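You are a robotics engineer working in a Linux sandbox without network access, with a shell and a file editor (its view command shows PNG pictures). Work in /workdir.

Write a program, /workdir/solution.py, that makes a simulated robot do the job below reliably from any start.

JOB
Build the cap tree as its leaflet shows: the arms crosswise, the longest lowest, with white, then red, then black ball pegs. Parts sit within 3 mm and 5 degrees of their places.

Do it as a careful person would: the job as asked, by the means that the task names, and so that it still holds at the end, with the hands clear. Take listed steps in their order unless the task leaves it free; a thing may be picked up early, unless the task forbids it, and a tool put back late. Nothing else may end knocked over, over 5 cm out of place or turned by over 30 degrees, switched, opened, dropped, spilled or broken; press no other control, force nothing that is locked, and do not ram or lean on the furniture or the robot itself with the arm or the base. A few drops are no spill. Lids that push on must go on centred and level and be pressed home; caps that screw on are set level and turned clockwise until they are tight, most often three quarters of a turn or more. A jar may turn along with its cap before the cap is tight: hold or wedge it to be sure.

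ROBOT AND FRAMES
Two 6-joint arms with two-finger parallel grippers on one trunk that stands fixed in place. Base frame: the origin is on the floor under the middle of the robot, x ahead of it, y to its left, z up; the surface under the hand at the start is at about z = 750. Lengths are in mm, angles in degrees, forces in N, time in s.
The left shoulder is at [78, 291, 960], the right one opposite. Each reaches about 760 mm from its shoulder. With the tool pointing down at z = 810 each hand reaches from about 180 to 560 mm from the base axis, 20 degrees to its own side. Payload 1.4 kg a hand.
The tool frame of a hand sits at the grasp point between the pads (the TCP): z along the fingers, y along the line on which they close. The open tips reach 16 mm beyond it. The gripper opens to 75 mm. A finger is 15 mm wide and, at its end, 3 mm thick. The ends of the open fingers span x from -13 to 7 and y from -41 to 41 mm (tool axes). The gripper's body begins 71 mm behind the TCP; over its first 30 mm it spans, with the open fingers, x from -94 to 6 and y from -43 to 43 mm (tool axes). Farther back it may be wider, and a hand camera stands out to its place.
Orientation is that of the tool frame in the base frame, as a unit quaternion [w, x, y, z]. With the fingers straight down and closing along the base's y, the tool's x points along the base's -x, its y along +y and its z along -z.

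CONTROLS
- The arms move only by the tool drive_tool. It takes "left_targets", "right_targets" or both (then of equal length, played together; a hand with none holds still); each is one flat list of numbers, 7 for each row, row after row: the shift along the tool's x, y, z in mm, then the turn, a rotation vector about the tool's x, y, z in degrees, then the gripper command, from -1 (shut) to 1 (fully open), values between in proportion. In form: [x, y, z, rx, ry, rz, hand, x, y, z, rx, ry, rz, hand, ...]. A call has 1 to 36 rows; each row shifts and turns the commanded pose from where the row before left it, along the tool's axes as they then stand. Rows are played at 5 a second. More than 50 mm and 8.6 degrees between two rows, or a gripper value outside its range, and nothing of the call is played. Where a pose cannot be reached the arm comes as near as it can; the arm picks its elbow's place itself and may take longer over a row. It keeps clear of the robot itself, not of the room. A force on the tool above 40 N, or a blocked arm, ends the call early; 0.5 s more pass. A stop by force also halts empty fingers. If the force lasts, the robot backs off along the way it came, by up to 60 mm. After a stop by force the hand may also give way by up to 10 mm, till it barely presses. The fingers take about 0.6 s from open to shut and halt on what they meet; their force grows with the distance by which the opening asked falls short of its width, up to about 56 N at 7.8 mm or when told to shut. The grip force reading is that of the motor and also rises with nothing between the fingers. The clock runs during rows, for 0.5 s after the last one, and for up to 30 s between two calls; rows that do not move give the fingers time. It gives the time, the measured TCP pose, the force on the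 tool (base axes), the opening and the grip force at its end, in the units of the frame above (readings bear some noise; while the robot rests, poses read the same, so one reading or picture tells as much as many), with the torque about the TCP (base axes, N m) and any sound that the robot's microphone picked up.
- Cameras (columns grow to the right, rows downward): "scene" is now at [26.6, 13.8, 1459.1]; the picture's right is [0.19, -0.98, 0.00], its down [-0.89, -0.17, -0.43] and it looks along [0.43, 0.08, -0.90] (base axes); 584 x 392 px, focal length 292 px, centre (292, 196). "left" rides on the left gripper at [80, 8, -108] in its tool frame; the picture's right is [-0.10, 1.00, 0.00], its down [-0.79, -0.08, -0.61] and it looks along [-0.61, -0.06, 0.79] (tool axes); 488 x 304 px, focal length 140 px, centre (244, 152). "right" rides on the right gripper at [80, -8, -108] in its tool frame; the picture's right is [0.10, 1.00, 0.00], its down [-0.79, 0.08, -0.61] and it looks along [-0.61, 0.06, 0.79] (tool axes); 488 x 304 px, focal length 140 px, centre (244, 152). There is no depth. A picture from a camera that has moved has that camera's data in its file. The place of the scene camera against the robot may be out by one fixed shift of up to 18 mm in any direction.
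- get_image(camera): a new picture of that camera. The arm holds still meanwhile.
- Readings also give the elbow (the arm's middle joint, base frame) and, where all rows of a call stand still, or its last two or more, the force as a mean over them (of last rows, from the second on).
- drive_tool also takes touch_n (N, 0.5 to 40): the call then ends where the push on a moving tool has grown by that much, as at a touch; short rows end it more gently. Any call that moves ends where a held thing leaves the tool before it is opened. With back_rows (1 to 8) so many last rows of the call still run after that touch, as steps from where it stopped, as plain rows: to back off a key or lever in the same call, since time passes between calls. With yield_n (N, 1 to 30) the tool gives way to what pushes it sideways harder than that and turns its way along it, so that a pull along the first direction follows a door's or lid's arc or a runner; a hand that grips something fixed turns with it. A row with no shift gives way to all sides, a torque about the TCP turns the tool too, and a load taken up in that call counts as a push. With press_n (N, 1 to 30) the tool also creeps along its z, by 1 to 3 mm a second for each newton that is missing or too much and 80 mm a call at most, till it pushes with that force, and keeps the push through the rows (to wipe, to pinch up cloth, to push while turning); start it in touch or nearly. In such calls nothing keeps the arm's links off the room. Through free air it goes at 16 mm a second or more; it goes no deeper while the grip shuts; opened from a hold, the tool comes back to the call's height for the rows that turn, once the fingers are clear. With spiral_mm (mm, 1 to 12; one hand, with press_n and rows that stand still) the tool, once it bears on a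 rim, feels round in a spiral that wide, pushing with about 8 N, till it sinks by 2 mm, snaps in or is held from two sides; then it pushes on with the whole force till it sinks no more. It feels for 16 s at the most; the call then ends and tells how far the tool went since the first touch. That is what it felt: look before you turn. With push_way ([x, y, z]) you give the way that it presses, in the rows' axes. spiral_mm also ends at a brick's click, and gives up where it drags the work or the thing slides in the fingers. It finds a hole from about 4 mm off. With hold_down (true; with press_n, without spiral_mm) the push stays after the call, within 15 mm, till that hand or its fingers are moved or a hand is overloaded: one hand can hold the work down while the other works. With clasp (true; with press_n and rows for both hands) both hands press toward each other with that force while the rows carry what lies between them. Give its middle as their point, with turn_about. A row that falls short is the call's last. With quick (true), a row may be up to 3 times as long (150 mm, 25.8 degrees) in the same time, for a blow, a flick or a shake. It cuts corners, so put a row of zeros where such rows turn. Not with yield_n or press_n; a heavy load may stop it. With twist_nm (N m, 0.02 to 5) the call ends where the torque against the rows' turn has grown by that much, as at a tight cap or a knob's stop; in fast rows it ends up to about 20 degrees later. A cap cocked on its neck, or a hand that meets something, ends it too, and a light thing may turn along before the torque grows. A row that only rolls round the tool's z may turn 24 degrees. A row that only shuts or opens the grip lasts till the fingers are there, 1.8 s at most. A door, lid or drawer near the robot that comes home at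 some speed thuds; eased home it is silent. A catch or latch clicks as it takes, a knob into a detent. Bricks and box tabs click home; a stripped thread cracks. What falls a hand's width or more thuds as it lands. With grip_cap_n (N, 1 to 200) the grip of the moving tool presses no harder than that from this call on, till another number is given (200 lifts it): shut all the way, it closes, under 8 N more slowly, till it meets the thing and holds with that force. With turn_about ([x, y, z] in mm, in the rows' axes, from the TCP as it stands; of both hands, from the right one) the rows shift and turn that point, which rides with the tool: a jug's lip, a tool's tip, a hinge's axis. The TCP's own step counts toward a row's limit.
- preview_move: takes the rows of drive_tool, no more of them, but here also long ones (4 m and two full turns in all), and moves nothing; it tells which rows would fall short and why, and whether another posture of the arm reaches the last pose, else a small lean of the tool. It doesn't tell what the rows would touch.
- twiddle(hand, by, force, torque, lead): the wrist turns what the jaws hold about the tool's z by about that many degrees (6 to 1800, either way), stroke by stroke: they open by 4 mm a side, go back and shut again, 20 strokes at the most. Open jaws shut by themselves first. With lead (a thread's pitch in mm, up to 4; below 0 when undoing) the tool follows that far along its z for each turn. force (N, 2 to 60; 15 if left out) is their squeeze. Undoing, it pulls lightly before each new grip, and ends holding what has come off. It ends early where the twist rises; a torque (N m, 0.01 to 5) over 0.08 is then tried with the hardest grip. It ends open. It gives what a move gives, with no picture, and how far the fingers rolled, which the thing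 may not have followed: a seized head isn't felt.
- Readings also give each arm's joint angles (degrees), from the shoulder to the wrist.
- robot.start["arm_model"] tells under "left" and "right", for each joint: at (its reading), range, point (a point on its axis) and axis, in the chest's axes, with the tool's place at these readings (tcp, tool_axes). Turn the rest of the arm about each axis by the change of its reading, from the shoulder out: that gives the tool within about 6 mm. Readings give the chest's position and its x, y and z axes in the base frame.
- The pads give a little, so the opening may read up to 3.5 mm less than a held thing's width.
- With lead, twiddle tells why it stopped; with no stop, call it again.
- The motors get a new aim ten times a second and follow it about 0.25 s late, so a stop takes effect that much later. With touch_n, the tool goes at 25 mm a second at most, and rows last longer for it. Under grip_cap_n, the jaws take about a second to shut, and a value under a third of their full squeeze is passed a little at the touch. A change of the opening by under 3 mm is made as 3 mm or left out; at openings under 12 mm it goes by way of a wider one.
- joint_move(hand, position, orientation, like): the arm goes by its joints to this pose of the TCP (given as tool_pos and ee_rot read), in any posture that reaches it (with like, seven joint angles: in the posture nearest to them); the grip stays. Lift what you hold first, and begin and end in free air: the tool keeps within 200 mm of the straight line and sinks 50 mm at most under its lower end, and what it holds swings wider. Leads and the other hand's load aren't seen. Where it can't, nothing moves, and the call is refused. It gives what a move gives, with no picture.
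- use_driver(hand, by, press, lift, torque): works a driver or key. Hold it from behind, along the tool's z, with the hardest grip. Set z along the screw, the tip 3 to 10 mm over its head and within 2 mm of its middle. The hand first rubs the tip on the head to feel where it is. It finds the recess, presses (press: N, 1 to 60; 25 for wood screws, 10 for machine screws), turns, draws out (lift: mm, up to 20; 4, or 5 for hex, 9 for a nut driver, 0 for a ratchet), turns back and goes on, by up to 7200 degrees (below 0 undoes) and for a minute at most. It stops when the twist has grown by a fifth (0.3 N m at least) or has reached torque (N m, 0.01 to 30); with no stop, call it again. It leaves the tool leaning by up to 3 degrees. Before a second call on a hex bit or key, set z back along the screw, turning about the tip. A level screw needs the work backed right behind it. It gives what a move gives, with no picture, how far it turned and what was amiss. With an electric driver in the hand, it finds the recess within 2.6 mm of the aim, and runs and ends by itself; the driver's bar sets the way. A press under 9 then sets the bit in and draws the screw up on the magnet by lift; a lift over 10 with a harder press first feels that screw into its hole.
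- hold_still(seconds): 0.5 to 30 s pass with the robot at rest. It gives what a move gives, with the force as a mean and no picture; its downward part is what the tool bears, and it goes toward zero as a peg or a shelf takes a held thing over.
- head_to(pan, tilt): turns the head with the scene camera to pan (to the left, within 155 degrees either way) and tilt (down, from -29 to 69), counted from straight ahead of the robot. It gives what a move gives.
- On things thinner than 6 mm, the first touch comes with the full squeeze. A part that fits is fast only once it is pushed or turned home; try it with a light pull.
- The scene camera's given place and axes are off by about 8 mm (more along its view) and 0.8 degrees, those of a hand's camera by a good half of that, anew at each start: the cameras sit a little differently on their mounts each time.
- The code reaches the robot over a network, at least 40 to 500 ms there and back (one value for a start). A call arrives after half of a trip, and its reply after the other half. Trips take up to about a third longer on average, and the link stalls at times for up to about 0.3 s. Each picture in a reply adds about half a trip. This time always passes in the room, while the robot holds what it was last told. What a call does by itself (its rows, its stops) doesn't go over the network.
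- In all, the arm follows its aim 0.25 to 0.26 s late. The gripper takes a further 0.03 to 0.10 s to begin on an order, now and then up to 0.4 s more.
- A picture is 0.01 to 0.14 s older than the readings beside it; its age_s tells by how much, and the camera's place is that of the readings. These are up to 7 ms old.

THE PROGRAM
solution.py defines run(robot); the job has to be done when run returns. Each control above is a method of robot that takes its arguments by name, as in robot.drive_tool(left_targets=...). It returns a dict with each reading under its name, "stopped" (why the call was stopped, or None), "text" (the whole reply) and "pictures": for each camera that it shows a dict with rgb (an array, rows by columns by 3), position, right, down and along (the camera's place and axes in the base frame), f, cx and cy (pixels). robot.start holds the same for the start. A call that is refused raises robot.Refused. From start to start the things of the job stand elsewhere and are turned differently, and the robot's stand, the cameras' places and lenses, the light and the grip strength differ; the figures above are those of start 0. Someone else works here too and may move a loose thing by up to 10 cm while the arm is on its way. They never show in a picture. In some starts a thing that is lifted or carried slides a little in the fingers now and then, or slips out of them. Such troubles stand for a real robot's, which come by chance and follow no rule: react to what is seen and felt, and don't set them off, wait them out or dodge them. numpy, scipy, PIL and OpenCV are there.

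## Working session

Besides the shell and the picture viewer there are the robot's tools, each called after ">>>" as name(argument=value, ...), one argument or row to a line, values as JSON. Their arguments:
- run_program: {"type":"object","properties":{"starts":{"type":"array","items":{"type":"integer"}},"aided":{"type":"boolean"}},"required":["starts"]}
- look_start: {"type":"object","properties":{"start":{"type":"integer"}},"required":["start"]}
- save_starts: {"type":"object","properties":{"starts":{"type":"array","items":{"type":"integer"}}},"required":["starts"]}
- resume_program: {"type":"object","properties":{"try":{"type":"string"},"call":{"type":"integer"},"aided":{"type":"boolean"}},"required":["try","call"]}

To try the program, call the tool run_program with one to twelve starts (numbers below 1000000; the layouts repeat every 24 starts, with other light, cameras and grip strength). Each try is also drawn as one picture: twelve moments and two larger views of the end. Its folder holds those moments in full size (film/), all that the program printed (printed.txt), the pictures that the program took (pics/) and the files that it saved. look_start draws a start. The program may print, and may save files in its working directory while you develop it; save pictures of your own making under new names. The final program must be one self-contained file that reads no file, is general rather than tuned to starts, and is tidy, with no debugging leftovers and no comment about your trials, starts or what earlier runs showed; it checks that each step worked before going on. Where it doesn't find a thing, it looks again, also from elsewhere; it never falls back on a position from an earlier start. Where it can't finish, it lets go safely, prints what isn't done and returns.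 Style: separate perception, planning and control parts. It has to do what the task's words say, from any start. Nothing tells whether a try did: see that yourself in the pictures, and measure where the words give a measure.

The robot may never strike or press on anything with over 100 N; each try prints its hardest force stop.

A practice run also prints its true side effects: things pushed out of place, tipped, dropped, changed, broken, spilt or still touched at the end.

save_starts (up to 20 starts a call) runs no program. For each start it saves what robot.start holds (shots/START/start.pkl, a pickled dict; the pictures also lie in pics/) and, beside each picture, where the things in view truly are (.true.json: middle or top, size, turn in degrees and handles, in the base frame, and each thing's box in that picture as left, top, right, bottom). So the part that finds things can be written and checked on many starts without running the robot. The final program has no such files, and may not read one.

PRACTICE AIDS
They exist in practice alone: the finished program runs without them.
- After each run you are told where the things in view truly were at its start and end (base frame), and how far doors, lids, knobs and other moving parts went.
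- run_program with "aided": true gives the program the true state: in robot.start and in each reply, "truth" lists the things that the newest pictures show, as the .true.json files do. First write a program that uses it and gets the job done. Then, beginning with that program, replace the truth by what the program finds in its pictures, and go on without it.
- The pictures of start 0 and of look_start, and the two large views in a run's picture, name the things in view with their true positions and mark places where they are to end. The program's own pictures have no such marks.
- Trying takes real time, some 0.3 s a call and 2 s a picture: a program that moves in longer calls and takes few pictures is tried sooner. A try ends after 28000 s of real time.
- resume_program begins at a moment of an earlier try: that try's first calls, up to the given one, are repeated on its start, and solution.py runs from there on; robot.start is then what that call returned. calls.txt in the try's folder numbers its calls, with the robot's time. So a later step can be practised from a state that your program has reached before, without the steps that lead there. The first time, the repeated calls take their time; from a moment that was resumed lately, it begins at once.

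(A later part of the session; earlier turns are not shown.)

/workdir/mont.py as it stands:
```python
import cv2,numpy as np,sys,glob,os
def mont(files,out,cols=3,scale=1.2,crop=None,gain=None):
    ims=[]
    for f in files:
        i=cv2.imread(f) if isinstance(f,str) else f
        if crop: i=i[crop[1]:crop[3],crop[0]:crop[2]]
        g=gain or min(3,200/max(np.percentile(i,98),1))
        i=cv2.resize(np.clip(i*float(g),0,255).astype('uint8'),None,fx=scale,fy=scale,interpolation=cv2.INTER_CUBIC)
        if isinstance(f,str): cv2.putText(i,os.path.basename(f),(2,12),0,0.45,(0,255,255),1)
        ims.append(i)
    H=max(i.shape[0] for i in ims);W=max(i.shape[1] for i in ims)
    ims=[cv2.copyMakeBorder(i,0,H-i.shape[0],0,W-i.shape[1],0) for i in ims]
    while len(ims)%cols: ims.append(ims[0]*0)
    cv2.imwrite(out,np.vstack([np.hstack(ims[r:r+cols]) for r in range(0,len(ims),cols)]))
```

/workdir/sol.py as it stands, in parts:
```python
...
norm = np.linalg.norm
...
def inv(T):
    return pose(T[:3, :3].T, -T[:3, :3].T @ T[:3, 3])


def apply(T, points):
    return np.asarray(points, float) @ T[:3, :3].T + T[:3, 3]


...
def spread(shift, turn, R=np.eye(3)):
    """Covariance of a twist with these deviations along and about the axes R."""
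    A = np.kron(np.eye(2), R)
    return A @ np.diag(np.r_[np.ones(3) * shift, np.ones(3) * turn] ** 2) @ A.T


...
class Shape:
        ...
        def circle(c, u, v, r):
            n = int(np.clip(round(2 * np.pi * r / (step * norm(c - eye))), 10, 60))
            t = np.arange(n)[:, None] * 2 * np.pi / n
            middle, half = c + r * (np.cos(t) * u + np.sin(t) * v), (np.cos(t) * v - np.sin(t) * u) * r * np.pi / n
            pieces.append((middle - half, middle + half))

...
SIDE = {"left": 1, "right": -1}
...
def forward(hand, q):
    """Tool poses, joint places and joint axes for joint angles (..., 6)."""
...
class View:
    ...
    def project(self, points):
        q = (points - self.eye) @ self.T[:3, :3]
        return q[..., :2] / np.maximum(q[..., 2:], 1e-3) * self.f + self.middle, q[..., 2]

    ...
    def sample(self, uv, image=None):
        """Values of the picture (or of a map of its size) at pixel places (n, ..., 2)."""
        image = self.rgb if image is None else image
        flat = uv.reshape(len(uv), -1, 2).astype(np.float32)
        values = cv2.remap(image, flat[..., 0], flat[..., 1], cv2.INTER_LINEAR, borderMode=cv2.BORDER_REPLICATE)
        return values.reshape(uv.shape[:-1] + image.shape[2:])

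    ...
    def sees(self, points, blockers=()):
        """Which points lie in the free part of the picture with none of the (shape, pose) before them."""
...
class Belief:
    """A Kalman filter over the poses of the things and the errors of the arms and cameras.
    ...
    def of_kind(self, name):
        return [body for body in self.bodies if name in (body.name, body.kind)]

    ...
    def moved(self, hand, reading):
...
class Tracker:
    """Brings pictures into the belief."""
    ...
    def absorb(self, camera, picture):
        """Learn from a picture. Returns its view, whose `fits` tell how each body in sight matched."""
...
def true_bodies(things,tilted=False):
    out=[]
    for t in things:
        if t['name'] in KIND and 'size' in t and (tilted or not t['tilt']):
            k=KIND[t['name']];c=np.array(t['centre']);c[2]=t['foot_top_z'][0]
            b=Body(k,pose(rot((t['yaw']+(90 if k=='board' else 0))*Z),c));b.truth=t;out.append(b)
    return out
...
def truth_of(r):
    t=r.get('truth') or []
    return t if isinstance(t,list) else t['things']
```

>>> run_program(
  starts=[24,26,28,29,34,36,38,39,41,43,44,46],
  aided=true,
)

```text
start 24: the program ran to its end; ended at 21 s after 16 calls; force stops 0; side effects: none; picture: runs/012_start24/film.png
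truly, at the start (base frame, mm): tree foot middle [343.0, 88.0, 819.0], turned 94.0 degrees; long arm middle [365.0, 330.0, 765.0], turned 0.0 degrees; ball peg middle [241.0, -175.0, 788.0], turned 180.0 degrees; ball peg middle [299.0, -159.0, 788.0], turned -15.0 degrees; trunk block middle [539.0, 105.0, 810.0], turned 120.0 degrees; medium arm middle [365.0, 395.0, 765.0], turned 0.0 degrees; ball peg middle [384.0, -45.0, 790.0], turned -90.0 degrees; ball peg middle [182.0, -102.0, 780.0], turned 139.0 degrees; trunk block middle [454.0, -180.0, 810.0], turned 5.0 degrees; short arm middle [365.0, 265.0, 765.0], turned 0.0 degrees; ball peg middle [590.0, -109.0, 766.0], turned -59.0 degrees; ball peg middle [312.0, -45.0, 790.0], turned -90.0 degrees; tree top middle [517.0, -189.0, 796.0], turned -179.0 degrees; cap tree board middle [365.0, 120.0, 761.0], turned -90.0 degrees; cap brush middle [459.0, -328.0, 766.0], turned -62.0 degrees; lint roller roll middle [472.0, -507.0, 776.0], turned to 0.0 degrees (shut 0.0, open 360.0)
truly, at the end (base frame, mm): tree foot middle [343.0, 88.0, 819.0], turned 94.0 degrees; long arm middle [365.0, 330.0, 765.0], turned 0.0 degrees; ball peg middle [241.0, -175.0, 788.0], turned 180.0 degrees; ball peg middle [299.0, -159.0, 788.0], turned -15.0 degrees; trunk block middle [539.0, 105.0, 810.0], turned 120.0 degrees; medium arm middle [365.0, 395.0, 765.0], turned 0.0 degrees; ball peg middle [384.0, -45.0, 790.0], turned -90.0 degrees; ball peg middle [182.0, -102.0, 780.0], turned 139.0 degrees; trunk block middle [454.0, -180.0, 810.0], turned 5.0 degrees; short arm middle [365.0, 265.0, 765.0], turned 0.0 degrees; ball peg middle [590.0, -109.0, 766.0], turned -59.0 degrees; ball peg middle [312.0, -45.0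, 790.0], turned -90.0 degrees; tree top middle [517.0, -189.0, 796.0], turned -179.0 degrees; lint roller roll middle [472.0, -507.0, 776.0], turned to 0.0 degrees (shut 0.0, open 360.0); cap brush middle [459.0, -328.0, 766.0], turned -62.0 degrees; lint roller middle [465.0, -558.0, 776.0], turned 82.0 degrees
truly, parts that move: lint roller roll turns from 0 (shut) to 360 (open) degrees: 0 at the start, 0 to 0 on the way, 0 at the end

start 26: the program ran to its end; ended at 24 s after 16 calls; force stops 0; side effects: none; picture: runs/012_start26/film.png
truly, at the start (base frame, mm): tree foot middle [487.0, 66.0, 819.0], turned -91.0 degrees; long arm middle [471.0, 276.0, 765.0], turned -1.0 degrees; ball peg middle [286.0, -246.0, 780.0], turned -98.0 degrees; ball peg middle [585.0, -137.0, 788.0], turned 58.0 degrees; trunk block middle [632.0, 96.0, 810.0], turned 142.0 degrees; medium arm middle [472.0, 341.0, 765.0], turned -1.0 degrees; ball peg middle [484.0, -99.0, 790.0], turned -91.0 degrees; ball peg middle [339.0, -172.0, 790.0], turned -91.0 degrees; trunk block middle [421.0, -319.0, 767.0], turned -174.0 degrees; short arm middle [470.0, 211.0, 765.0], turned -1.0 degrees; ball peg middle [524.0, -192.0, 788.0], turned 178.0 degrees; ball peg middle [368.0, -257.0, 780.0], turned 74.0 degrees; tree top middle [597.0, -231.0, 796.0], turned 133.0 degrees; cap tree board middle [467.0, 66.0, 761.0], turned -91.0 degrees; cap brush middle [559.0, -378.0, 766.0], turned -62.0 degrees
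truly, at the end (base frame, mm): tree foot middle [487.0, 66.0, 819.0], turned -91.0 degrees; long arm middle [471.0, 276.0, 765.0], turned -1.0 degrees; ball peg middle [286.0, -246.0, 780.0], turned -98.0 degrees; ball peg middle [585.0, -137.0, 788.0], turned 58.0 degrees; trunk block middle [632.0, 96.0, 810.0], turned 142.0 degrees; medium arm middle [472.0, 341.0, 765.0], turned -1.0 degrees; ball peg middle [484.0, -99.0, 790.0], turned -91.0 degrees; ball peg middle [339.0, -172.0, 790.0], turned -91.0 degrees; trunk block middle [421.0, -319.0, 767.0], turned -174.0 degrees; short arm middle [470.0, 211.0, 765.0], turned -1.0 degrees; ball peg middle [524.0, -192.0, 788.0], turned 178.0 degrees; ball peg middle [368.0, -257.0, 780.0], turned 74.0 degrees; tree top middle [597.0, -231.0, 796.0], turned 133.0 degrees; cap brush middle [559.0, -378.0, 766.0], turned -62.0 degrees; box lid middle [613.0, 558.0, 850.0], turned -88.0 degrees; lint roller roll middle [572.0, -557.0, 776.0], turned to 0.0 degrees (shut 0.0, open 360.0)
truly, parts that move: lint roller roll turns from 0 (shut) to 360 (open) degrees: 0 at the start, 0 to 0 on the way, 0 at the end

start 28: the program ran to its end; ended at 26 s after 16 calls; force stops 0; side effects: none; picture: runs/012_start28/film.png
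truly, at the start (base frame, mm): tree foot middle [386.0, 62.0, 819.0], turned 100.0 degrees; long arm middle [465.0, 280.0, 765.0], turned 0.0 degrees; ball peg middle [340.0, -95.0, 790.0], turned -90.0 degrees; ball peg middle [412.0, -170.0, 790.0], turned -90.0 degrees; trunk block middle [525.0, -11.0, 810.0], turned 124.0 degrees; medium arm middle [451.0, 372.0, 765.0], turned -166.0 degrees; ball peg middle [702.0, -107.0, 766.0], turned 71.0 degrees; ball peg middle [340.0, -170.0, 790.0], turned -90.0 degrees; trunk block middle [586.0, -172.0, 810.0], turned -96.0 degrees; short arm middle [465.0, 215.0, 765.0], turned 0.0 degrees; ball peg middle [575.0, -358.0, 766.0], turned 43.0 degrees; ball peg middle [360.0, -229.0, 788.0], turned -160.0 degrees; tree top middle [573.0, -280.0, 772.0], turned 69.0 degrees; cap tree board middle [465.0, 70.0, 761.0], turned -90.0 degrees; cap brush middle [554.0, -389.0, 766.0], turned -56.0 degrees
truly, at the end (base frame, mm): tree foot middle [386.0, 62.0, 819.0], turned 100.0 degrees; long arm middle [465.0, 280.0, 765.0], turned 0.0 degrees; ball peg middle [340.0, -95.0, 790.0], turned -90.0 degrees; ball peg middle [412.0, -170.0, 790.0], turned -90.0 degrees; trunk block middle [525.0, -11.0, 810.0], turned 124.0 degrees; medium arm middle [451.0, 372.0, 765.0], turned -166.0 degrees; ball peg middle [702.0, -107.0, 766.0], turned 71.0 degrees; ball peg middle [340.0, -170.0, 790.0], turned -90.0 degrees; trunk block middle [586.0, -172.0, 810.0], turned -96.0 degrees; short arm middle [465.0, 215.0, 765.0], turned 0.0 degrees; ball peg middle [575.0, -358.0, 766.0], turned 43.0 degrees; ball peg middle [360.0, -229.0, 788.0], turned -160.0 degrees; tree top middle [573.0, -280.0, 772.0], turned 69.0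 degrees; cap brush middle [554.0, -389.0, 766.0], turned -56.0 degrees; box lid middle [613.0, 558.0, 850.0], turned -88.0 degrees; lint roller roll middle [572.0, -557.0, 776.0], turned to 0.0 degrees (shut 0.0, open 360.0)
truly, parts that move: lint roller roll turns from 0 (shut) to 360 (open) degrees: 0 at the start, 0 to 0 on the way, 0 at the end

start 29: the program ran to its end; ended at 23 s after 16 calls; force stops 0; side effects: none; picture: runs/012_start29/film.png
truly, at the start (base frame, mm): tree foot middle [340.0, 63.0, 819.0], turned 91.0 degrees; long arm middle [362.0, 280.0, 765.0], turned 0.0 degrees; ball peg middle [238.0, -95.0, 790.0], turned -90.0 degrees; ball peg middle [376.0, -369.0, 766.0], turned -149.0 degrees; trunk block middle [578.0, -76.0, 767.0], turned 27.0 degrees; medium arm middle [388.0, 432.0, 757.0], turned 4.0 degrees; ball peg middle [382.0, -95.0, 790.0], turned -90.0 degrees; ball peg middle [217.0, -229.0, 788.0], turned 114.0 degrees; trunk block middle [277.0, -234.0, 810.0], turned -8.0 degrees; short arm middle [362.0, 215.0, 765.0], turned 0.0 degrees; ball peg middle [459.0, -101.0, 788.0], turned 115.0 degrees; ball peg middle [310.0, -95.0, 790.0], turned -90.0 degrees; tree top middle [447.0, -197.0, 796.0], turned 62.0 degrees; cap tree board middle [363.0, 70.0, 761.0], turned -90.0 degrees; cap brush middle [459.0, -378.0, 766.0], turned -62.0 degrees
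truly, at the end (base frame, mm): tree foot middle [340.0, 63.0, 819.0], turned 91.0 degrees; long arm middle [362.0, 280.0, 765.0], turned 0.0 degrees; ball peg middle [238.0, -95.0, 790.0], turned -90.0 degrees; ball peg middle [376.0, -369.0, 766.0], turned -149.0 degrees; trunk block middle [578.0, -76.0, 767.0], turned 27.0 degrees; medium arm middle [388.0, 432.0, 757.0], turned 4.0 degrees; ball peg middle [382.0, -95.0, 790.0], turned -90.0 degrees; ball peg middle [217.0, -229.0, 788.0], turned 114.0 degrees; trunk block middle [277.0, -234.0, 810.0], turned -8.0 degrees; short arm middle [362.0, 215.0, 765.0], turned 0.0 degrees; ball peg middle [459.0, -101.0, 788.0], turned 115.0 degrees; ball peg middle [310.0, -95.0, 790.0], turned -90.0 degrees; tree top middle [447.0, -197.0, 796.0], turned 62.0 degrees; cap brush middle [459.0, -378.0, 766.0], turned -62.0 degrees; box lid middle [513.0, 558.0, 850.0], turned -88.0 degrees; lint roller roll middle [472.0, -557.0, 776.0], turned to 0.0 degrees (shut 0.0, open 360.0)
truly, parts that move: lint roller roll turns from 0 (shut) to 360 (open) degrees: 0 at the start, 0 to 0 on the way, 0 at the end

start 34: the program ran to its end; ended at 23 s after 16 calls; force stops 0; side effects: none; picture: runs/012_start34/film.png
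truly, at the start (base frame, mm): tree foot middle [377.0, -58.0, 819.0], turned 3.0 degrees; long arm middle [418.0, 172.0, 765.0], turned 0.0 degrees; ball peg middle [246.0, -246.0, 788.0], turned -123.0 degrees; ball peg middle [361.0, -278.0, 790.0], turned -90.0 degrees; trunk block middle [573.0, 67.0, 810.0], turned -130.0 degrees; medium arm middle [337.0, 277.0, 764.0], turned -169.0 degrees; ball peg middle [434.0, -204.0, 790.0], turned -90.0 degrees; ball peg middle [298.0, -314.0, 788.0], turned -119.0 degrees; trunk block middle [358.0, -335.0, 810.0], turned -17.0 degrees; short arm middle [418.0, 107.0, 765.0], turned 0.0 degrees; ball peg middle [233.0, -314.0, 780.0], turned -102.0 degrees; ball peg middle [588.0, -456.0, 766.0], turned -130.0 degrees; tree top middle [548.0, -276.0, 796.0], turned -172.0 degrees; cap tree board middle [416.0, -38.0, 761.0], turned -90.0 degrees; cap brush middle [509.0, -478.0, 766.0], turned -62.0 degrees
truly, at the end (base frame, mm): tree foot middle [377.0, -58.0, 819.0], turned 3.0 degrees; long arm middle [418.0, 172.0, 765.0], turned 0.0 degrees; ball peg middle [246.0, -246.0, 788.0], turned -123.0 degrees; ball peg middle [361.0, -278.0, 790.0], turned -90.0 degrees; trunk block middle [573.0, 67.0, 810.0], turned -130.0 degrees; medium arm middle [337.0, 277.0, 764.0], turned -169.0 degrees; ball peg middle [434.0, -204.0, 790.0], turned -90.0 degrees; ball peg middle [298.0, -314.0, 788.0], turned -119.0 degrees; trunk block middle [358.0, -335.0, 810.0], turned -17.0 degrees; short arm middle [418.0, 107.0, 765.0], turned 0.0 degrees; ball peg middle [233.0, -314.0, 780.0], turned -102.0 degrees; ball peg middle [588.0, -456.0, 766.0], turned -130.0 degrees; tree top middle [548.0, -276.0, 796.0],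 turned -172.0 degrees; box lid middle [563.0, 458.0, 850.0], turned -88.0 degrees; baseball cap middle [572.0, 464.0, 799.0], its own corners [[423.0, 530.0, 765.0], [433.0, 380.0, 763.0], [643.0, 388.0, 765.0], [700.0, 557.0, 812.0]], 68% lying open; baseball cap middle [569.0, 464.0, 796.0], its own corners [[433.0, 536.0, 756.0], [439.0, 382.0, 756.0], [647.0, 403.0, 764.0], [648.0, 538.0, 766.0]], 70% lying open
truly, parts that move: lint roller roll turns from 0 (shut) to 360 (open) degrees: 0 at the start, 0 to 0 on the way, 0 at the end

start 36: the program ran to its end; ended at 22 s after 16 calls; force stops 0; side effects: none; picture: runs/012_start36/film.png
truly, at the start (base frame, mm): tree foot middle [474.0, 23.0, 819.0], turned -80.0 degrees; long arm middle [515.0, 265.0, 765.0], turned -2.0 degrees; ball peg middle [380.0, -106.0, 790.0], turned -92.0 degrees; ball peg middle [416.0, -236.0, 788.0], turned 0.0 degrees; trunk block middle [655.0, -11.0, 810.0], turned -143.0 degrees; medium arm middle [479.0, 355.0, 765.0], turned 17.0 degrees; ball peg middle [524.0, -110.0, 790.0], turned -92.0 degrees; ball peg middle [346.0, -222.0, 788.0], turned -130.0 degrees; trunk block middle [656.0, -133.0, 810.0], turned 150.0 degrees; short arm middle [513.0, 200.0, 765.0], turned -2.0 degrees; ball peg middle [558.0, -241.0, 788.0], turned -65.0 degrees; ball peg middle [481.0, -260.0, 770.0], turned 148.0 degrees; tree top middle [627.0, -223.0, 796.0], turned -92.0 degrees; cap tree board middle [509.0, 55.0, 761.0], turned -92.0 degrees
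truly, at the end (base frame, mm): tree foot middle [474.0, 23.0, 819.0], turned -80.0 degrees; long arm middle [515.0, 265.0, 765.0], turned -2.0 degrees; ball peg middle [380.0, -106.0, 790.0], turned -92.0 degrees; ball peg middle [416.0, -236.0, 788.0], turned 0.0 degrees; trunk block middle [655.0, -11.0, 810.0], turned -143.0 degrees; medium arm middle [479.0, 355.0, 765.0], turned 17.0 degrees; ball peg middle [524.0, -110.0, 790.0], turned -92.0 degrees; ball peg middle [346.0, -222.0, 788.0], turned -130.0 degrees; trunk block middle [656.0, -133.0, 810.0], turned 150.0 degrees; short arm middle [513.0, 200.0, 765.0], turned -2.0 degrees; ball peg middle [558.0, -241.0, 788.0], turned -65.0 degrees; ball peg middle [481.0, -260.0, 770.0], turned 148.0 degrees; tree top middle [627.0, -223.0, 796.0], turned -92.0 degrees; cap brush middle [609.0, -378.0, 766.0], turned -62.0 degrees
truly, parts that move: lint roller roll turns from 0 (shut) to 360 (open) degrees: 0 at the start, 0 to 0 on the way, 0 at the end

start 38: the program ran to its end; ended at 24 s after 16 calls; force stops 0; side effects: none; picture: runs/012_start38/film.png
truly, at the start (base frame, mm): tree foot middle [519.0, 78.0, 819.0], turned 91.0 degrees; long arm middle [463.0, 285.0, 765.0], turned 1.0 degrees; ball peg middle [344.0, -92.0, 790.0], turned -89.0 degrees; ball peg middle [417.0, -166.0, 790.0], turned -89.0 degrees; trunk block middle [689.0, 109.0, 793.0], turned -95.0 degrees; medium arm middle [450.0, 378.0, 765.0], turned 13.0 degrees; ball peg middle [424.0, -241.0, 780.0], turned -48.0 degrees; ball peg middle [314.0, -224.0, 788.0], turned 30.0 degrees; trunk block middle [567.0, -104.0, 810.0], turned -53.0 degrees; short arm middle [464.0, 220.0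, 765.0], turned 1.0 degrees; ball peg middle [513.0, -241.0, 780.0], turned 96.0 degrees; ball peg middle [416.0, -91.0, 790.0], turned -89.0 degrees; tree top middle [575.0, -276.0, 772.0], turned 62.0 degrees; cap tree board middle [466.0, 75.0, 761.0], turned -89.0 degrees; lint roller roll middle [572.0, -557.0, 776.0], turned to 0.0 degrees (shut 0.0, open 360.0); cap brush middle [559.0, -378.0, 766.0], turned -62.0 degrees
truly, at the end (base frame, mm): tree foot middle [519.0, 78.0, 819.0], turned 91.0 degrees; long arm middle [463.0, 285.0, 765.0], turned 1.0 degrees; ball peg middle [344.0, -92.0, 790.0], turned -89.0 degrees; ball peg middle [417.0, -166.0, 790.0], turned -89.0 degrees; trunk block middle [689.0, 109.0, 793.0], turned -95.0 degrees; medium arm middle [450.0, 378.0, 765.0], turned 13.0 degrees; ball peg middle [424.0, -241.0, 780.0], turned -48.0 degrees; ball peg middle [314.0, -224.0, 788.0], turned 30.0 degrees; trunk block middle [567.0, -104.0, 810.0], turned -53.0 degrees; short arm middle [464.0, 220.0, 765.0], turned 1.0 degrees; ball peg middle [513.0, -241.0, 780.0], turned 96.0 degrees; ball peg middle [416.0, -91.0, 790.0], turned -89.0 degrees; tree top middle [575.0, -276.0, 772.0], turned 62.0 degrees; cap brush middle [559.0, -378.0, 766.0], turned -62.0 degrees; box lid middle [613.0, 558.0, 850.0], turned -88.0 degrees; lint roller roll middle [572.0, -557.0, 776.0], turned to 0.0 degrees (shut 0.0, open 360.0)
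truly, parts that move: lint roller roll turns from 0 (shut) to 360 (open) degrees: 0 at the start, 0 to 0 on the way, 0 at the end

start 39: the program ran to its end; ended at 28 s after 16 calls; force stops 0; side effects: none; picture: runs/012_start39/film.png
truly, at the start (base frame, mm): tree foot middle [435.0, 70.0, 819.0], turned -90.0 degrees; long arm middle [415.0, 280.0, 765.0], turned 0.0 degrees; ball peg middle [233.0, -233.0, 780.0], turned -97.0 degrees; ball peg middle [536.0, -162.0, 788.0], turned 2.0 degrees; trunk block middle [635.0, 84.0, 767.0], turned 143.0 degrees; medium arm middle [378.0, 358.0, 765.0], turned 178.0 degrees; ball peg middle [473.0, -125.0, 788.0], turned -141.0 degrees; ball peg middle [249.0, -141.0, 788.0], turned -62.0 degrees; trunk block middle [532.0, -106.0, 810.0], turned -178.0 degrees; short arm middle [415.0, 215.0, 765.0], turned 0.0 degrees; ball peg middle [344.0, -231.0, 788.0], turned -108.0 degrees; ball peg middle [438.0, -237.0, 788.0], turned -12.0 degrees; tree top middle [552.0, -280.0, 772.0], turned 69.0 degrees; cap tree board middle [415.0, 70.0, 761.0], turned -90.0 degrees; cap brush middle [509.0, -378.0, 766.0], turned -62.0 degrees; lint roller roll middle [522.0, -557.0, 776.0], turned to 0.0 degrees (shut 0.0, open 360.0)
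truly, at the end (base frame, mm): tree foot middle [435.0, 70.0, 819.0], turned -90.0 degrees; long arm middle [415.0, 280.0, 765.0], turned 0.0 degrees; ball peg middle [233.0, -233.0, 780.0], turned -97.0 degrees; ball peg middle [536.0, -162.0, 788.0], turned 2.0 degrees; trunk block middle [635.0, 84.0, 767.0], turned 143.0 degrees; medium arm middle [378.0, 358.0, 765.0], turned 178.0 degrees; ball peg middle [473.0, -125.0, 788.0], turned -141.0 degrees; ball peg middle [249.0, -141.0, 788.0], turned -62.0 degrees; trunk block middle [532.0, -106.0, 810.0], turned -178.0 degrees; short arm middle [415.0, 215.0, 765.0], turned 0.0 degrees; ball peg middle [344.0, -231.0, 788.0], turned -108.0 degrees; ball peg middle [438.0, -237.0, 788.0], turned -12.0 degrees; tree top middle [552.0, -280.0, 772.0], turned 69.0 degrees; cap brush middle [509.0, -378.0, 766.0], turned -62.0 degrees; box lid middle [563.0, 558.0, 850.0], turned -88.0 degrees; lint roller roll middle [522.0, -557.0, 776.0], turned to 0.0 degrees (shut 0.0, open 360.0)
truly, parts that move: lint roller roll turns from 0 (shut) to 360 (open) degrees: 0 at the start, 0 to 0 on the way, 0 at the end

start 41: the program ran to its end; ended at 20 s after 16 calls; force stops 0; side effects: none; picture: runs/012_start41/film.png
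truly, at the start (base frame, mm): tree foot middle [432.0, 2.0, 819.0], turned -96.0 degrees; long arm middle [467.0, 230.0, 765.0], turned 0.0 degrees; ball peg middle [505.0, -278.0, 788.0], turned -66.0 degrees; ball peg middle [391.0, -278.0, 788.0], turned 45.0 degrees; trunk block middle [681.0, 15.0, 796.0], turned 98.0 degrees; medium arm middle [516.0, 337.0, 764.0], turned -10.0 degrees; ball peg middle [487.0, -145.0, 790.0], turned -90.0 degrees; ball peg middle [287.0, -216.0, 780.0], turned 58.0 degrees; trunk block middle [576.0, -147.0, 810.0], turned -40.0 degrees; short arm middle [467.0, 165.0, 765.0], turned 0.0 degrees; ball peg middle [487.0, -220.0, 790.0], turned -90.0 degrees; ball peg middle [415.0, -145.0, 790.0], turned -90.0 degrees; tree top middle [569.0, -275.0, 796.0], turned 2.0 degrees; cap tree board middle [467.0, 20.0, 761.0], turned -90.0 degrees; box lid middle [613.0, 508.0, 850.0], turned -88.0 degrees; baseball cap middle [622.0, 514.0, 799.0], its own corners [[473.0, 580.0, 765.0], [483.0, 430.0, 763.0], [693.0, 438.0, 765.0], [750.0, 607.0, 812.0]], 68% lying open
truly, at the end (base frame, mm): tree foot middle [432.0, 2.0, 819.0], turned -96.0 degrees; long arm middle [467.0, 230.0, 765.0], turned 0.0 degrees; ball peg middle [505.0, -278.0, 788.0], turned -66.0 degrees; ball peg middle [391.0, -278.0, 788.0], turned 45.0 degrees; trunk block middle [681.0, 15.0, 796.0], turned 98.0 degrees; medium arm middle [516.0, 337.0, 764.0], turned -10.0 degrees; ball peg middle [487.0, -145.0, 790.0], turned -90.0 degrees; ball peg middle [287.0, -216.0, 780.0], turned 58.0 degrees; trunk block middle [576.0, -147.0, 810.0], turned -40.0 degrees; short arm middle [467.0, 165.0, 765.0], turned 0.0 degrees; ball peg middle [487.0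, -220.0, 790.0], turned -90.0 degrees; ball peg middle [415.0, -145.0, 790.0], turned -90.0 degrees; tree top middle [569.0, -275.0, 796.0], turned 2.0 degrees; cap brush middle [559.0, -428.0, 766.0], turned -62.0 degrees; box lid middle [613.0, 508.0, 850.0], turned -88.0 degrees; baseball cap middle [622.0, 514.0, 799.0], its own corners [[473.0, 580.0, 765.0], [483.0, 430.0, 763.0], [693.0, 438.0, 765.0], [750.0, 607.0, 812.0]], 68% lying open
truly, parts that move: lint roller roll turns from 0 (shut) to 360 (open) degrees: 0 at the start, 0 to 0 on the way, 0 at the end

start 43: the program ran to its end; ended at 24 s after 16 calls; force stops 0; side effects: none; picture: runs/012_start43/film.png
truly, at the start (base frame, mm): tree foot middle [435.0, -30.0, 819.0], turned -90.0 degrees; long arm middle [273.0, 54.0, 765.0], turned -89.0 degrees; ball peg middle [290.0, -195.0, 790.0], turned -90.0 degrees; ball peg middle [346.0, -346.0, 780.0], turned -132.0 degrees; trunk block middle [556.0, 12.0, 810.0], turned -113.0 degrees; medium arm middle [366.0, 285.0, 764.0], turned -169.0 degrees; ball peg middle [478.0, -255.0, 788.0], turned 72.0 degrees; ball peg middle [447.0, -353.0, 780.0], turned -103.0 degrees; trunk block middle [551.0, -263.0, 810.0], turned -132.0 degrees; short arm middle [451.0, 151.0, 765.0], turned 13.0 degrees; ball peg middle [253.0, -348.0, 780.0], turned -68.0 degrees; ball peg middle [362.0, -195.0, 790.0], turned -90.0 degrees; tree top middle [526.0, -336.0, 796.0], turned 36.0 degrees; cap tree board middle [415.0, -30.0, 761.0], turned -90.0 degrees; cap brush middle [509.0, -478.0, 766.0], turned -62.0 degrees; lint roller roll middle [522.0, -657.0, 776.0], turned to 0.0 degrees (shut 0.0, open 360.0)
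truly, at the end (base frame, mm): tree foot middle [435.0, -30.0, 819.0], turned -90.0 degrees; long arm middle [273.0, 54.0, 765.0], turned -89.0 degrees; ball peg middle [290.0, -195.0, 790.0], turned -90.0 degrees; ball peg middle [346.0, -346.0, 780.0], turned -132.0 degrees; trunk block middle [556.0, 12.0, 810.0], turned -113.0 degrees; medium arm middle [366.0, 285.0, 764.0], turned -169.0 degrees; ball peg middle [478.0, -255.0, 788.0], turned 72.0 degrees; ball peg middle [447.0, -353.0, 780.0], turned -103.0 degrees; trunk block middle [551.0, -263.0, 810.0], turned -132.0 degrees; short arm middle [451.0, 151.0, 765.0], turned 13.0 degrees; ball peg middle [253.0, -348.0, 780.0], turned -68.0 degrees; ball peg middle [362.0, -195.0, 790.0], turned -90.0 degrees; tree top middle [526.0, -336.0, 796.0], turned 36.0 degrees; box lid middle [563.0, 458.0, 850.0], turned -88.0 degrees; baseball cap middle [572.0, 464.0, 799.0], its own corners [[423.0, 530.0, 765.0], [433.0, 380.0, 763.0], [643.0, 388.0, 765.0], [700.0, 557.0, 812.0]], 68% lying open; cap brush middle [509.0, -478.0, 766.0], turned -62.0 degrees
truly, parts that move: lint roller roll turns from 0 (shut) to 360 (open) degrees: 0 at the start, 0 to 0 on the way, 0 at the end

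start 44: the program ran to its end; ended at 26 s after 16 calls; force stops 0; side effects: none; picture: runs/012_start44/film.png
truly, at the start (base frame, mm): tree foot middle [389.0, -27.0, 819.0], turned -90.0 degrees; long arm middle [369.0, 183.0, 765.0], turned 0.0 degrees; ball peg middle [243.0, -192.0, 790.0], turned -90.0 degrees; ball peg middle [315.0, -267.0, 790.0], turned -90.0 degrees; trunk block middle [537.0, -96.0, 810.0], turned -135.0 degrees; medium arm middle [388.0, 268.0, 765.0], turned 173.0 degrees; ball peg middle [453.0, -241.0, 788.0], turned 92.0 degrees; ball peg middle [240.0, -466.0, 766.0], turned -175.0 degrees; trunk block middle [375.0, -334.0, 810.0], turned 27.0 degrees; short arm middle [369.0, 118.0, 765.0], turned 0.0 degrees; ball peg middle [305.0, -347.0, 780.0], turned -90.0 degrees; ball peg middle [315.0, -192.0, 790.0], turned -90.0 degrees; tree top middle [510.0, -311.0, 796.0], turned -50.0 degrees; cap tree board middle [369.0, -27.0, 761.0], turned -90.0 degrees; cap brush middle [459.0, -478.0, 766.0], turned -62.0 degrees; cap tree leaflet middle [687.0, 57.0, 883.0], turned -88.0 degrees
truly, at the end (base frame, mm): tree foot middle [389.0, -27.0, 819.0], turned -90.0 degrees; long arm middle [369.0, 183.0, 765.0], turned 0.0 degrees; ball peg middle [243.0, -192.0, 790.0], turned -90.0 degrees; ball peg middle [315.0, -267.0, 790.0], turned -90.0 degrees; trunk block middle [537.0, -96.0, 810.0], turned -135.0 degrees; medium arm middle [388.0, 268.0, 765.0], turned 173.0 degrees; ball peg middle [453.0, -241.0, 788.0], turned 92.0 degrees; ball peg middle [240.0, -466.0, 766.0], turned -175.0 degrees; trunk block middle [375.0, -334.0, 810.0], turned 27.0 degrees; short arm middle [369.0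, 118.0, 765.0], turned 0.0 degrees; ball peg middle [305.0, -347.0, 780.0], turned -90.0 degrees; ball peg middle [315.0, -192.0, 790.0], turned -90.0 degrees; tree top middle [510.0, -311.0, 796.0], turned -50.0 degrees; box lid middle [513.0, 458.0, 850.0], turned -88.0 degrees; baseball cap middle [522.0, 464.0, 799.0], its own corners [[373.0, 530.0, 765.0], [383.0, 380.0, 763.0], [593.0, 388.0, 765.0], [650.0, 557.0, 812.0]], 68% lying open; baseball cap middle [544.0, 454.0, 824.0], its own corners [[415.0, 534.0, 788.0], [415.0, 391.0, 777.0], [623.0, 380.0, 810.0], [620.0, 516.0, 832.0]], 71% lying open
truly, parts that move: lint roller roll turns from 0 (shut) to 360 (open) degrees: 0 at the start, 0 to 0 on the way, 0 at the end

start 46: the program ran to its end; ended at 27 s after 16 calls; force stops 0; side effects: none; picture: runs/012_start46/film.png
truly, at the start (base frame, mm): tree foot middle [435.0, 54.0, 819.0], turned 161.0 degrees; long arm middle [465.0, 280.0, 765.0], turned 0.0 degrees; ball peg middle [340.0, -95.0, 790.0], turned -90.0 degrees; ball peg middle [412.0, -170.0, 790.0], turned -90.0 degrees; trunk block middle [686.0, 102.0, 788.0], turned 23.0 degrees; medium arm middle [465.0, 345.0, 765.0], turned 0.0 degrees; ball peg middle [706.0, -177.0, 766.0], turned 74.0 degrees; ball peg middle [319.0, -220.0, 788.0], turned 55.0 degrees; trunk block middle [609.0, -106.0, 810.0], turned -163.0 degrees; short arm middle [465.0, 215.0, 765.0], turned 0.0 degrees; ball peg middle [415.0, -229.0, 788.0], turned -176.0 degrees; ball peg middle [468.0, -266.0, 766.0], turned 89.0 degrees; tree top middle [575.0, -278.0, 772.0], turned 175.0 degrees; box lid middle [613.0, 558.0, 850.0], turned -88.0 degrees; baseball cap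 middle [622.0, 564.0, 799.0], its own corners [[473.0, 630.0, 765.0], [483.0, 480.0, 763.0], [693.0, 488.0, 765.0], [750.0, 657.0, 812.0]], 68% lying open; baseball cap middle [619.0, 564.0, 796.0], its own corners [[483.0, 636.0, 756.0], [489.0, 482.0, 756.0], [697.0, 503.0, 764.0], [698.0, 638.0, 766.0]], 70% lying open
truly, at the end (base frame, mm): tree foot middle [435.0, 54.0, 819.0], turned 161.0 degrees; long arm middle [465.0, 280.0, 765.0], turned 0.0 degrees; ball peg middle [340.0, -95.0, 790.0], turned -90.0 degrees; ball peg middle [412.0, -170.0, 790.0], turned -90.0 degrees; trunk block middle [686.0, 102.0, 788.0], turned 23.0 degrees; medium arm middle [465.0, 345.0, 765.0], turned 0.0 degrees; ball peg middle [706.0, -177.0, 766.0], turned 74.0 degrees; ball peg middle [319.0, -220.0, 788.0], turned 55.0 degrees; trunk block middle [609.0, -106.0, 810.0], turned -163.0 degrees; short arm middle [465.0, 215.0, 765.0], turned 0.0 degrees; ball peg middle [415.0, -229.0, 788.0], turned -176.0 degrees; ball peg middle [468.0, -266.0, 766.0], turned 89.0 degrees; tree top middle [575.0, -278.0, 772.0], turned 175.0 degrees; cap brush middle [560.0, -382.0, 766.0], turned -61.0 degrees; box lid middle [613.0, 558.0, 850.0], turned -88.0 degrees; lint roller roll middle [572.0, -557.0, 776.0], turned to 0.0 degrees (shut 0.0, open 360.0)
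truly, parts that move: lint roller roll turns from 0 (shut) to 360 (open) degrees: 0 at the start, 0 to 0 on the way, 0 at the end
```

```bash
cd /workdir && python3 -c "
from mont import mont;import glob
f=sorted(glob.glob('runs/012_start46/pics/*.png'))[3:]
mont([f[0]]+[sorted(glob.glob('runs/012_start%d/pics/*scene.png'%s))[1] for s in (41,36)]+f[1:],'v/a.png',3,1.1)"
```

```text
(no output)
```

View /workdir/v/a.png

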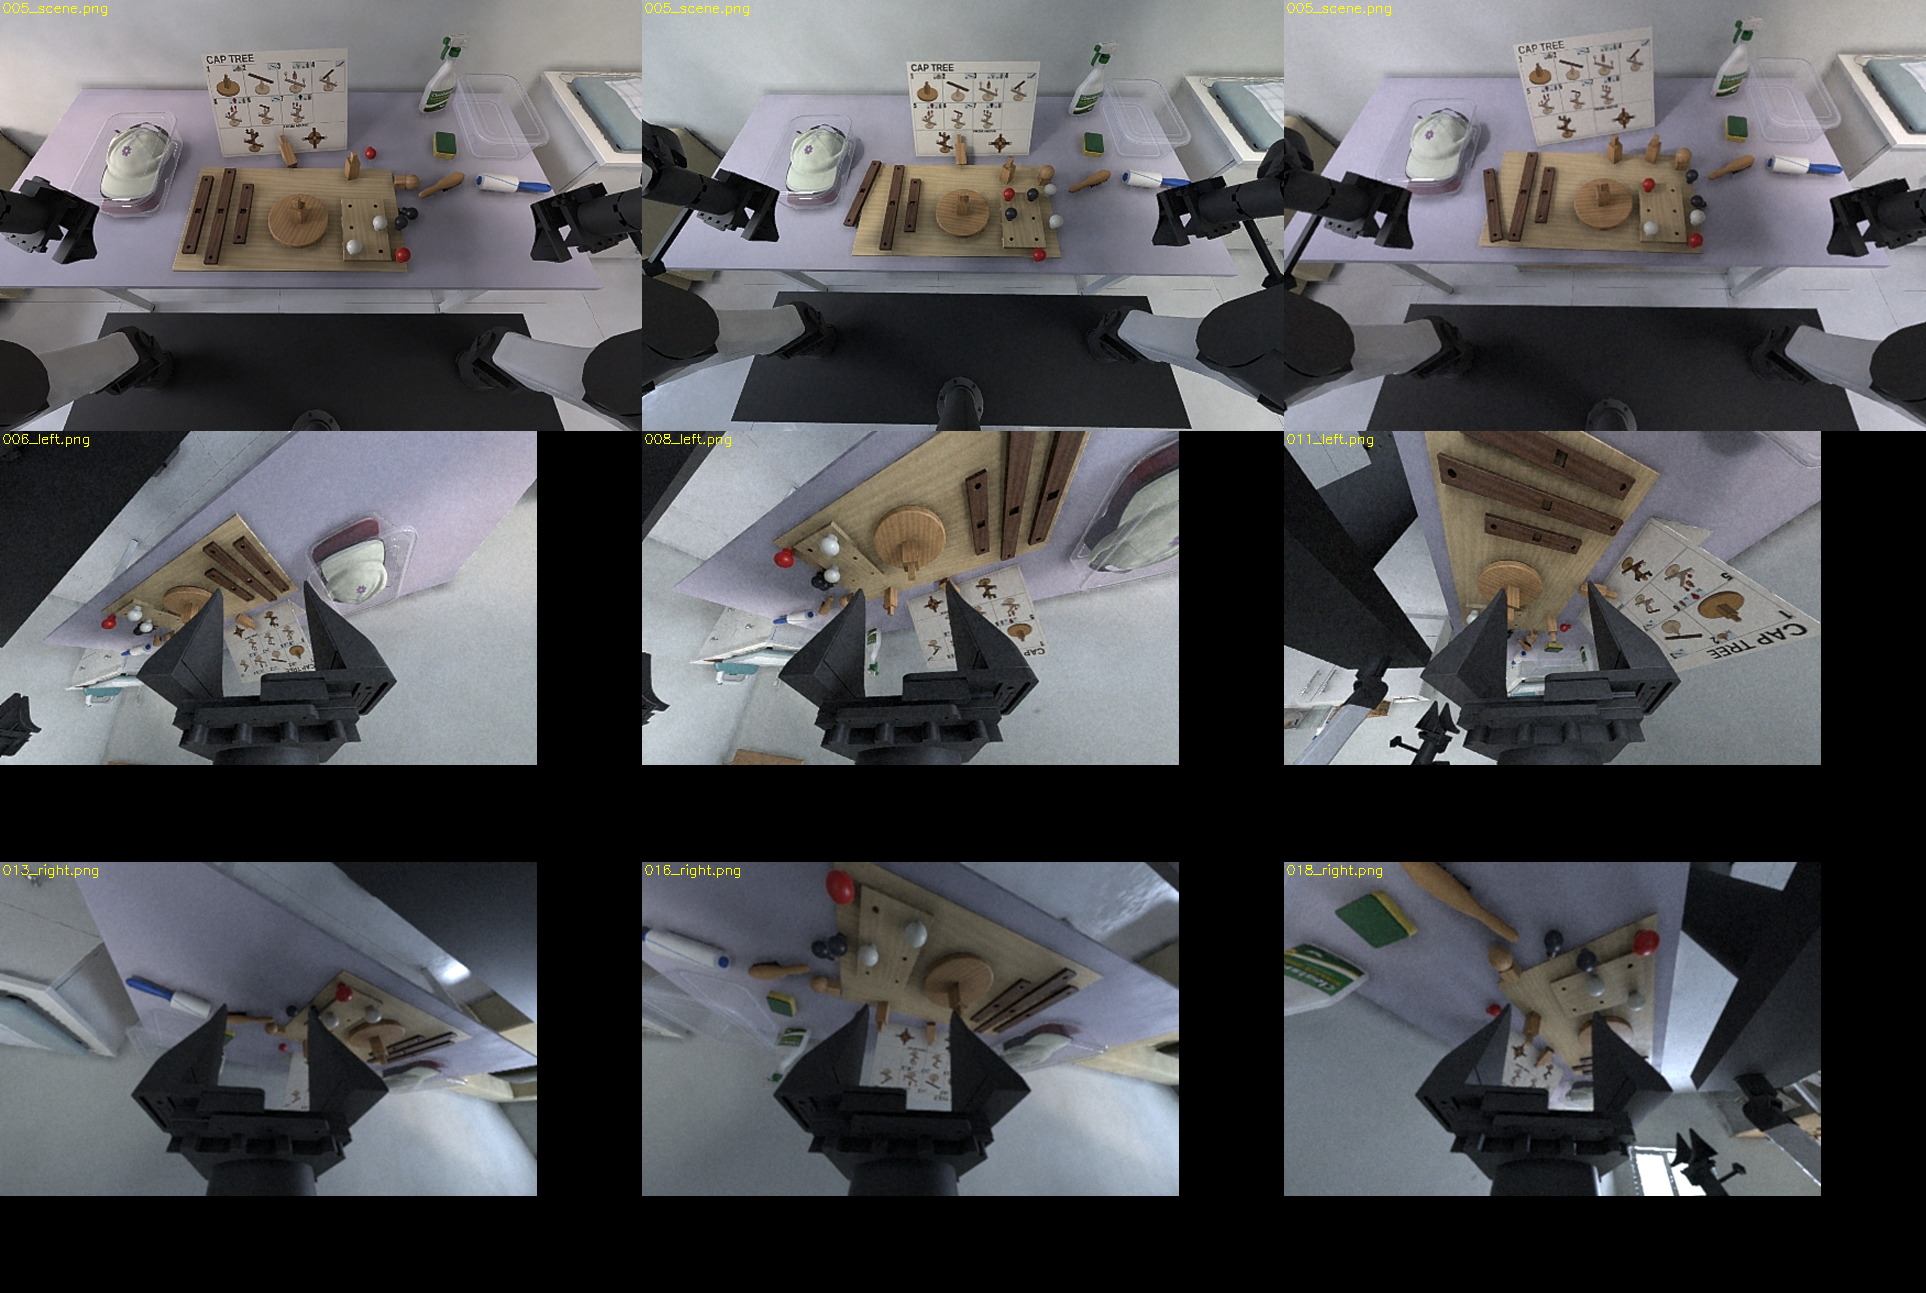

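```bash
cd /workdir && cat > data.py <<'E'
import pickle,glob
from sol import *
def load(run):
    start,log=pickle.load(open(run+'/log.pkl','rb'))
    T={}
    for t in truth_of(start)+[t for l in log for t in l[3]]:
        if 'size' in t: T[(t['name'],tuple(np.round(np.array(t['centre'])/8)))]=t
    L=[]
    for t in T.values():
        if not any(o['name']==t['name'] and norm(np.array(o['centre'])-t['centre'])<15 for o in L): L.append(t)
    return start,log,L
RUNS=sorted(glob.glob('/workdir/runs/012_start*'))
E
cat > t4.py <<'E'
from data import *
S={}
for run in RUNS:
    start,log,L=load(run);B=Belief(start);tr=Tracker(B)
    if not any(t['name']=='cap tree board' for t in L): L.append(dict(name='cap tree board',centre=[465,70,761],size=0,yaw=-90,tilt=0,foot_top_z=[750,773]))
    for b in true_bodies(L): B.add(b,spread((.5,.5,.2),(.2,.2,.6)) if b.kind!='board' else spread((.3,.3,.01),(.01,.01,.3)))
    for c,J,p,_ in log:
        for h in SIDE: B.moved(h,forward(h,J[h])[0])
        v=tr.absorb(c,p);al=[b.solid for b in B.bodies];bd=B.of_kind('board')[0]
        def col(P):
            ok=v.sees(P,al);return np.log(v.sample(v.project(P[ok])[0][:,None])[:,0]+3) if ok.sum() else np.zeros((0,3))
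        g=np.array(list(product(range(-165,170,10),range(-300,305,10),[8.5])),float);ref=np.median(col(apply(bd.T,g)),0)
        def add(k,c):
            if len(c): c=c-ref;S.setdefault(k,[]).append(np.c_[c.mean(1),c[:,0]-c[:,1],c[:,2]-c[:,1],np.full(len(c),RUNS.index(run)),np.full(len(c),c=='scene' if 0 else v.camera=='scene')])
        add('board',col(apply(bd.T,g)))
        t=np.array(list(product(range(-165,170,10),list(range(-420,-325,10))+list(range(325,370,10)),[.5])),float);add('table',col(apply(bd.T,t)))
        for b in B.bodies:
            if b.kind=='board' or not v.fits[b].found: continue
            P=apply(b.T,b.shape.skin+.5*b.shape.normals);N=b.shape.normals@b.T[:3,:3].T;d=v.eye-P
            ok=(N*d).sum(1)/norm(d,axis=1)>.6
            if b.kind=='peg': ok&=b.shape.skin[:,2]>28
            cc=col(P[ok]);k=b.kind
            if k=='peg' and len(cc):
                m=np.median(cc-ref,0);k='red' if m[0]-m[1]>.4 else 'white' if m.mean()>-.35 else 'black'
            add('arm' if 'arm' in k else k,cc)
        if c=='scene': S.setdefault('ref',[]).append(np.array([[ref.mean(),ref[0]-ref[1],ref[2]-ref[1],0,1]]))
S={k:np.vstack(s) for k,s in S.items()};pickle.dump(S,open('S.pkl','wb'))
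np.set_printoptions(precision=2)
for k,s in S.items(): print(k,len(s),*[np.percentile(s[:,i],[3,25,50,75,97]) for i in range(3)])
im=np.full((600,1200,3),255,'uint8');C=dict(board=(120,200,220),table=(220,170,170),foot=(0,140,255),block=(0,90,200),top=(200,0,200),arm=(30,50,90),red=(0,0,255),white=(0,200,0),black=(0,0,0))
for k in C:
    s=S[k][np.random.permutation(len(S[k]))[:1500]]
    for l,a,b,*_ in s:
        cv2.circle(im,(int(200+a*350),int(300-b*350)),1,C[k],-1);cv2.circle(im,(int(900+(a-b)*250),int(200-l*220)),1,C[k],-1)
cv2.imwrite('v/a.png',im)
E
python3 t4.py
```

```text
board 78970 [-0.58 -0.16  0.    0.13  0.33] [-0.04 -0.01  0.    0.02  0.05] [-0.06 -0.02 -0.    0.01  0.09]
table 27598 [-0.75 -0.25 -0.1   0.08  0.44] [-0.13 -0.11 -0.09 -0.07  0.14] [-0.09  0.27  0.31  0.33  0.36]
foot 15137 [-0.99 -0.37 -0.2  -0.09  0.07] [0.06 0.1  0.12 0.13 0.22] [-0.28 -0.12 -0.1  -0.08  0.  ]
arm 16290 [-1.35 -0.74 -0.62 -0.52 -0.32] [0.01 0.11 0.14 0.17 0.22] [-0.07 -0.01  0.02  0.05  0.17]
white 3306 [-0.36 -0.08  0.09  0.27  0.54] [-0.16 -0.12 -0.11 -0.09 -0.05] [0.08 0.15 0.19 0.22 0.27]
block 4678 [-0.96 -0.57 -0.35 -0.16  0.12] [0.04 0.09 0.13 0.17 0.23] [-0.33 -0.19 -0.12 -0.05  0.1 ]
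red 3212 [-1.47 -1.13 -0.93 -0.7  -0.21] [0.52 0.87 1.04 1.16 1.34] [-0.06  0.1   0.17  0.23  0.31]
black 2917 [-1.68 -1.35 -1.15 -0.91 -0.35] [-0.18 -0.13 -0.1  -0.06  0.02] [0.08 0.24 0.3  0.35 0.41]
top 2905 [-0.85 -0.47 -0.27 -0.08  0.15] [0.05 0.09 0.12 0.14 0.19] [-0.24 -0.14 -0.09 -0.04  0.05]
ref 12 [4.39 4.43 4.45 4.47 4.58] [0.09 0.11 0.12 0.13 0.14] [-0.27 -0.25 -0.24 -0.22 -0.2 ]
```

View /workdir/v/a.png

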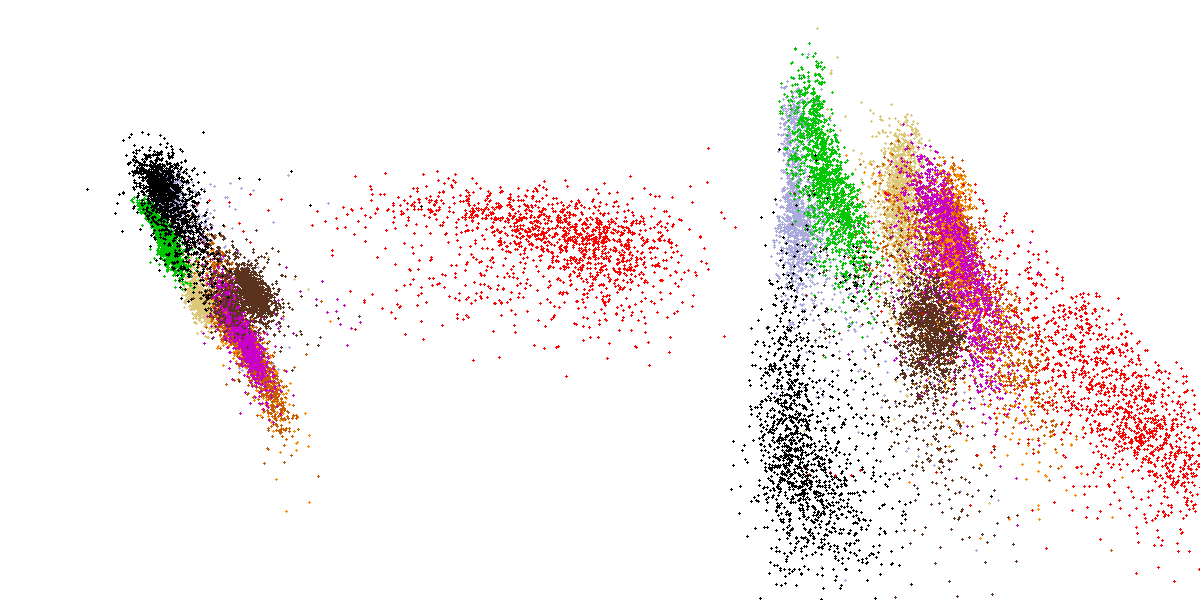

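```bash
cd /workdir && python3 - <<'E'
import pickle,numpy as np
S=pickle.load(open('S.pkl','rb'))
S['timber']=np.vstack([S['foot'][::4],S['block'],S['top']])
for k in 'board table timber arm white red black'.split():
    s=S[k][:,:3]
    if k=='table': s=s[s[:,2]>.15]
    w=np.ones(len(s))
    for i in range(30):
        m=np.average(s,0,w);C=(s-m).T@((s-m)*w[:,None])/len(s);d=((s-m)@np.linalg.inv(C)*(s-m)).sum(1);w=(5+3)/(5+d)
    L=np.linalg.cholesky(C);print(k,m.round(2),L[np.tril_indices(3)].round(3))
E
```

```text
board [-0.  0. -0.] [ 0.189 -0.002  0.017  0.005 -0.016  0.022]
table [-0.03 -0.09  0.31] [ 0.228 -0.003  0.021  0.008 -0.018  0.022]
timber [-0.28  0.12 -0.11] [ 0.236 -0.022  0.029  0.048 -0.04   0.033]
arm [-0.63  0.14  0.02] [ 0.178 -0.008  0.04   0.007 -0.017  0.041]
white [ 0.1  -0.11  0.19] [ 0.218 -0.016  0.02   0.033 -0.025  0.021]
red [-0.91  1.03  0.16] [ 0.285 -0.129  0.135  0.041  0.005  0.075]
black [-1.11 -0.09  0.3 ] [ 0.299 -0.016  0.041  0.014 -0.044  0.056]
```

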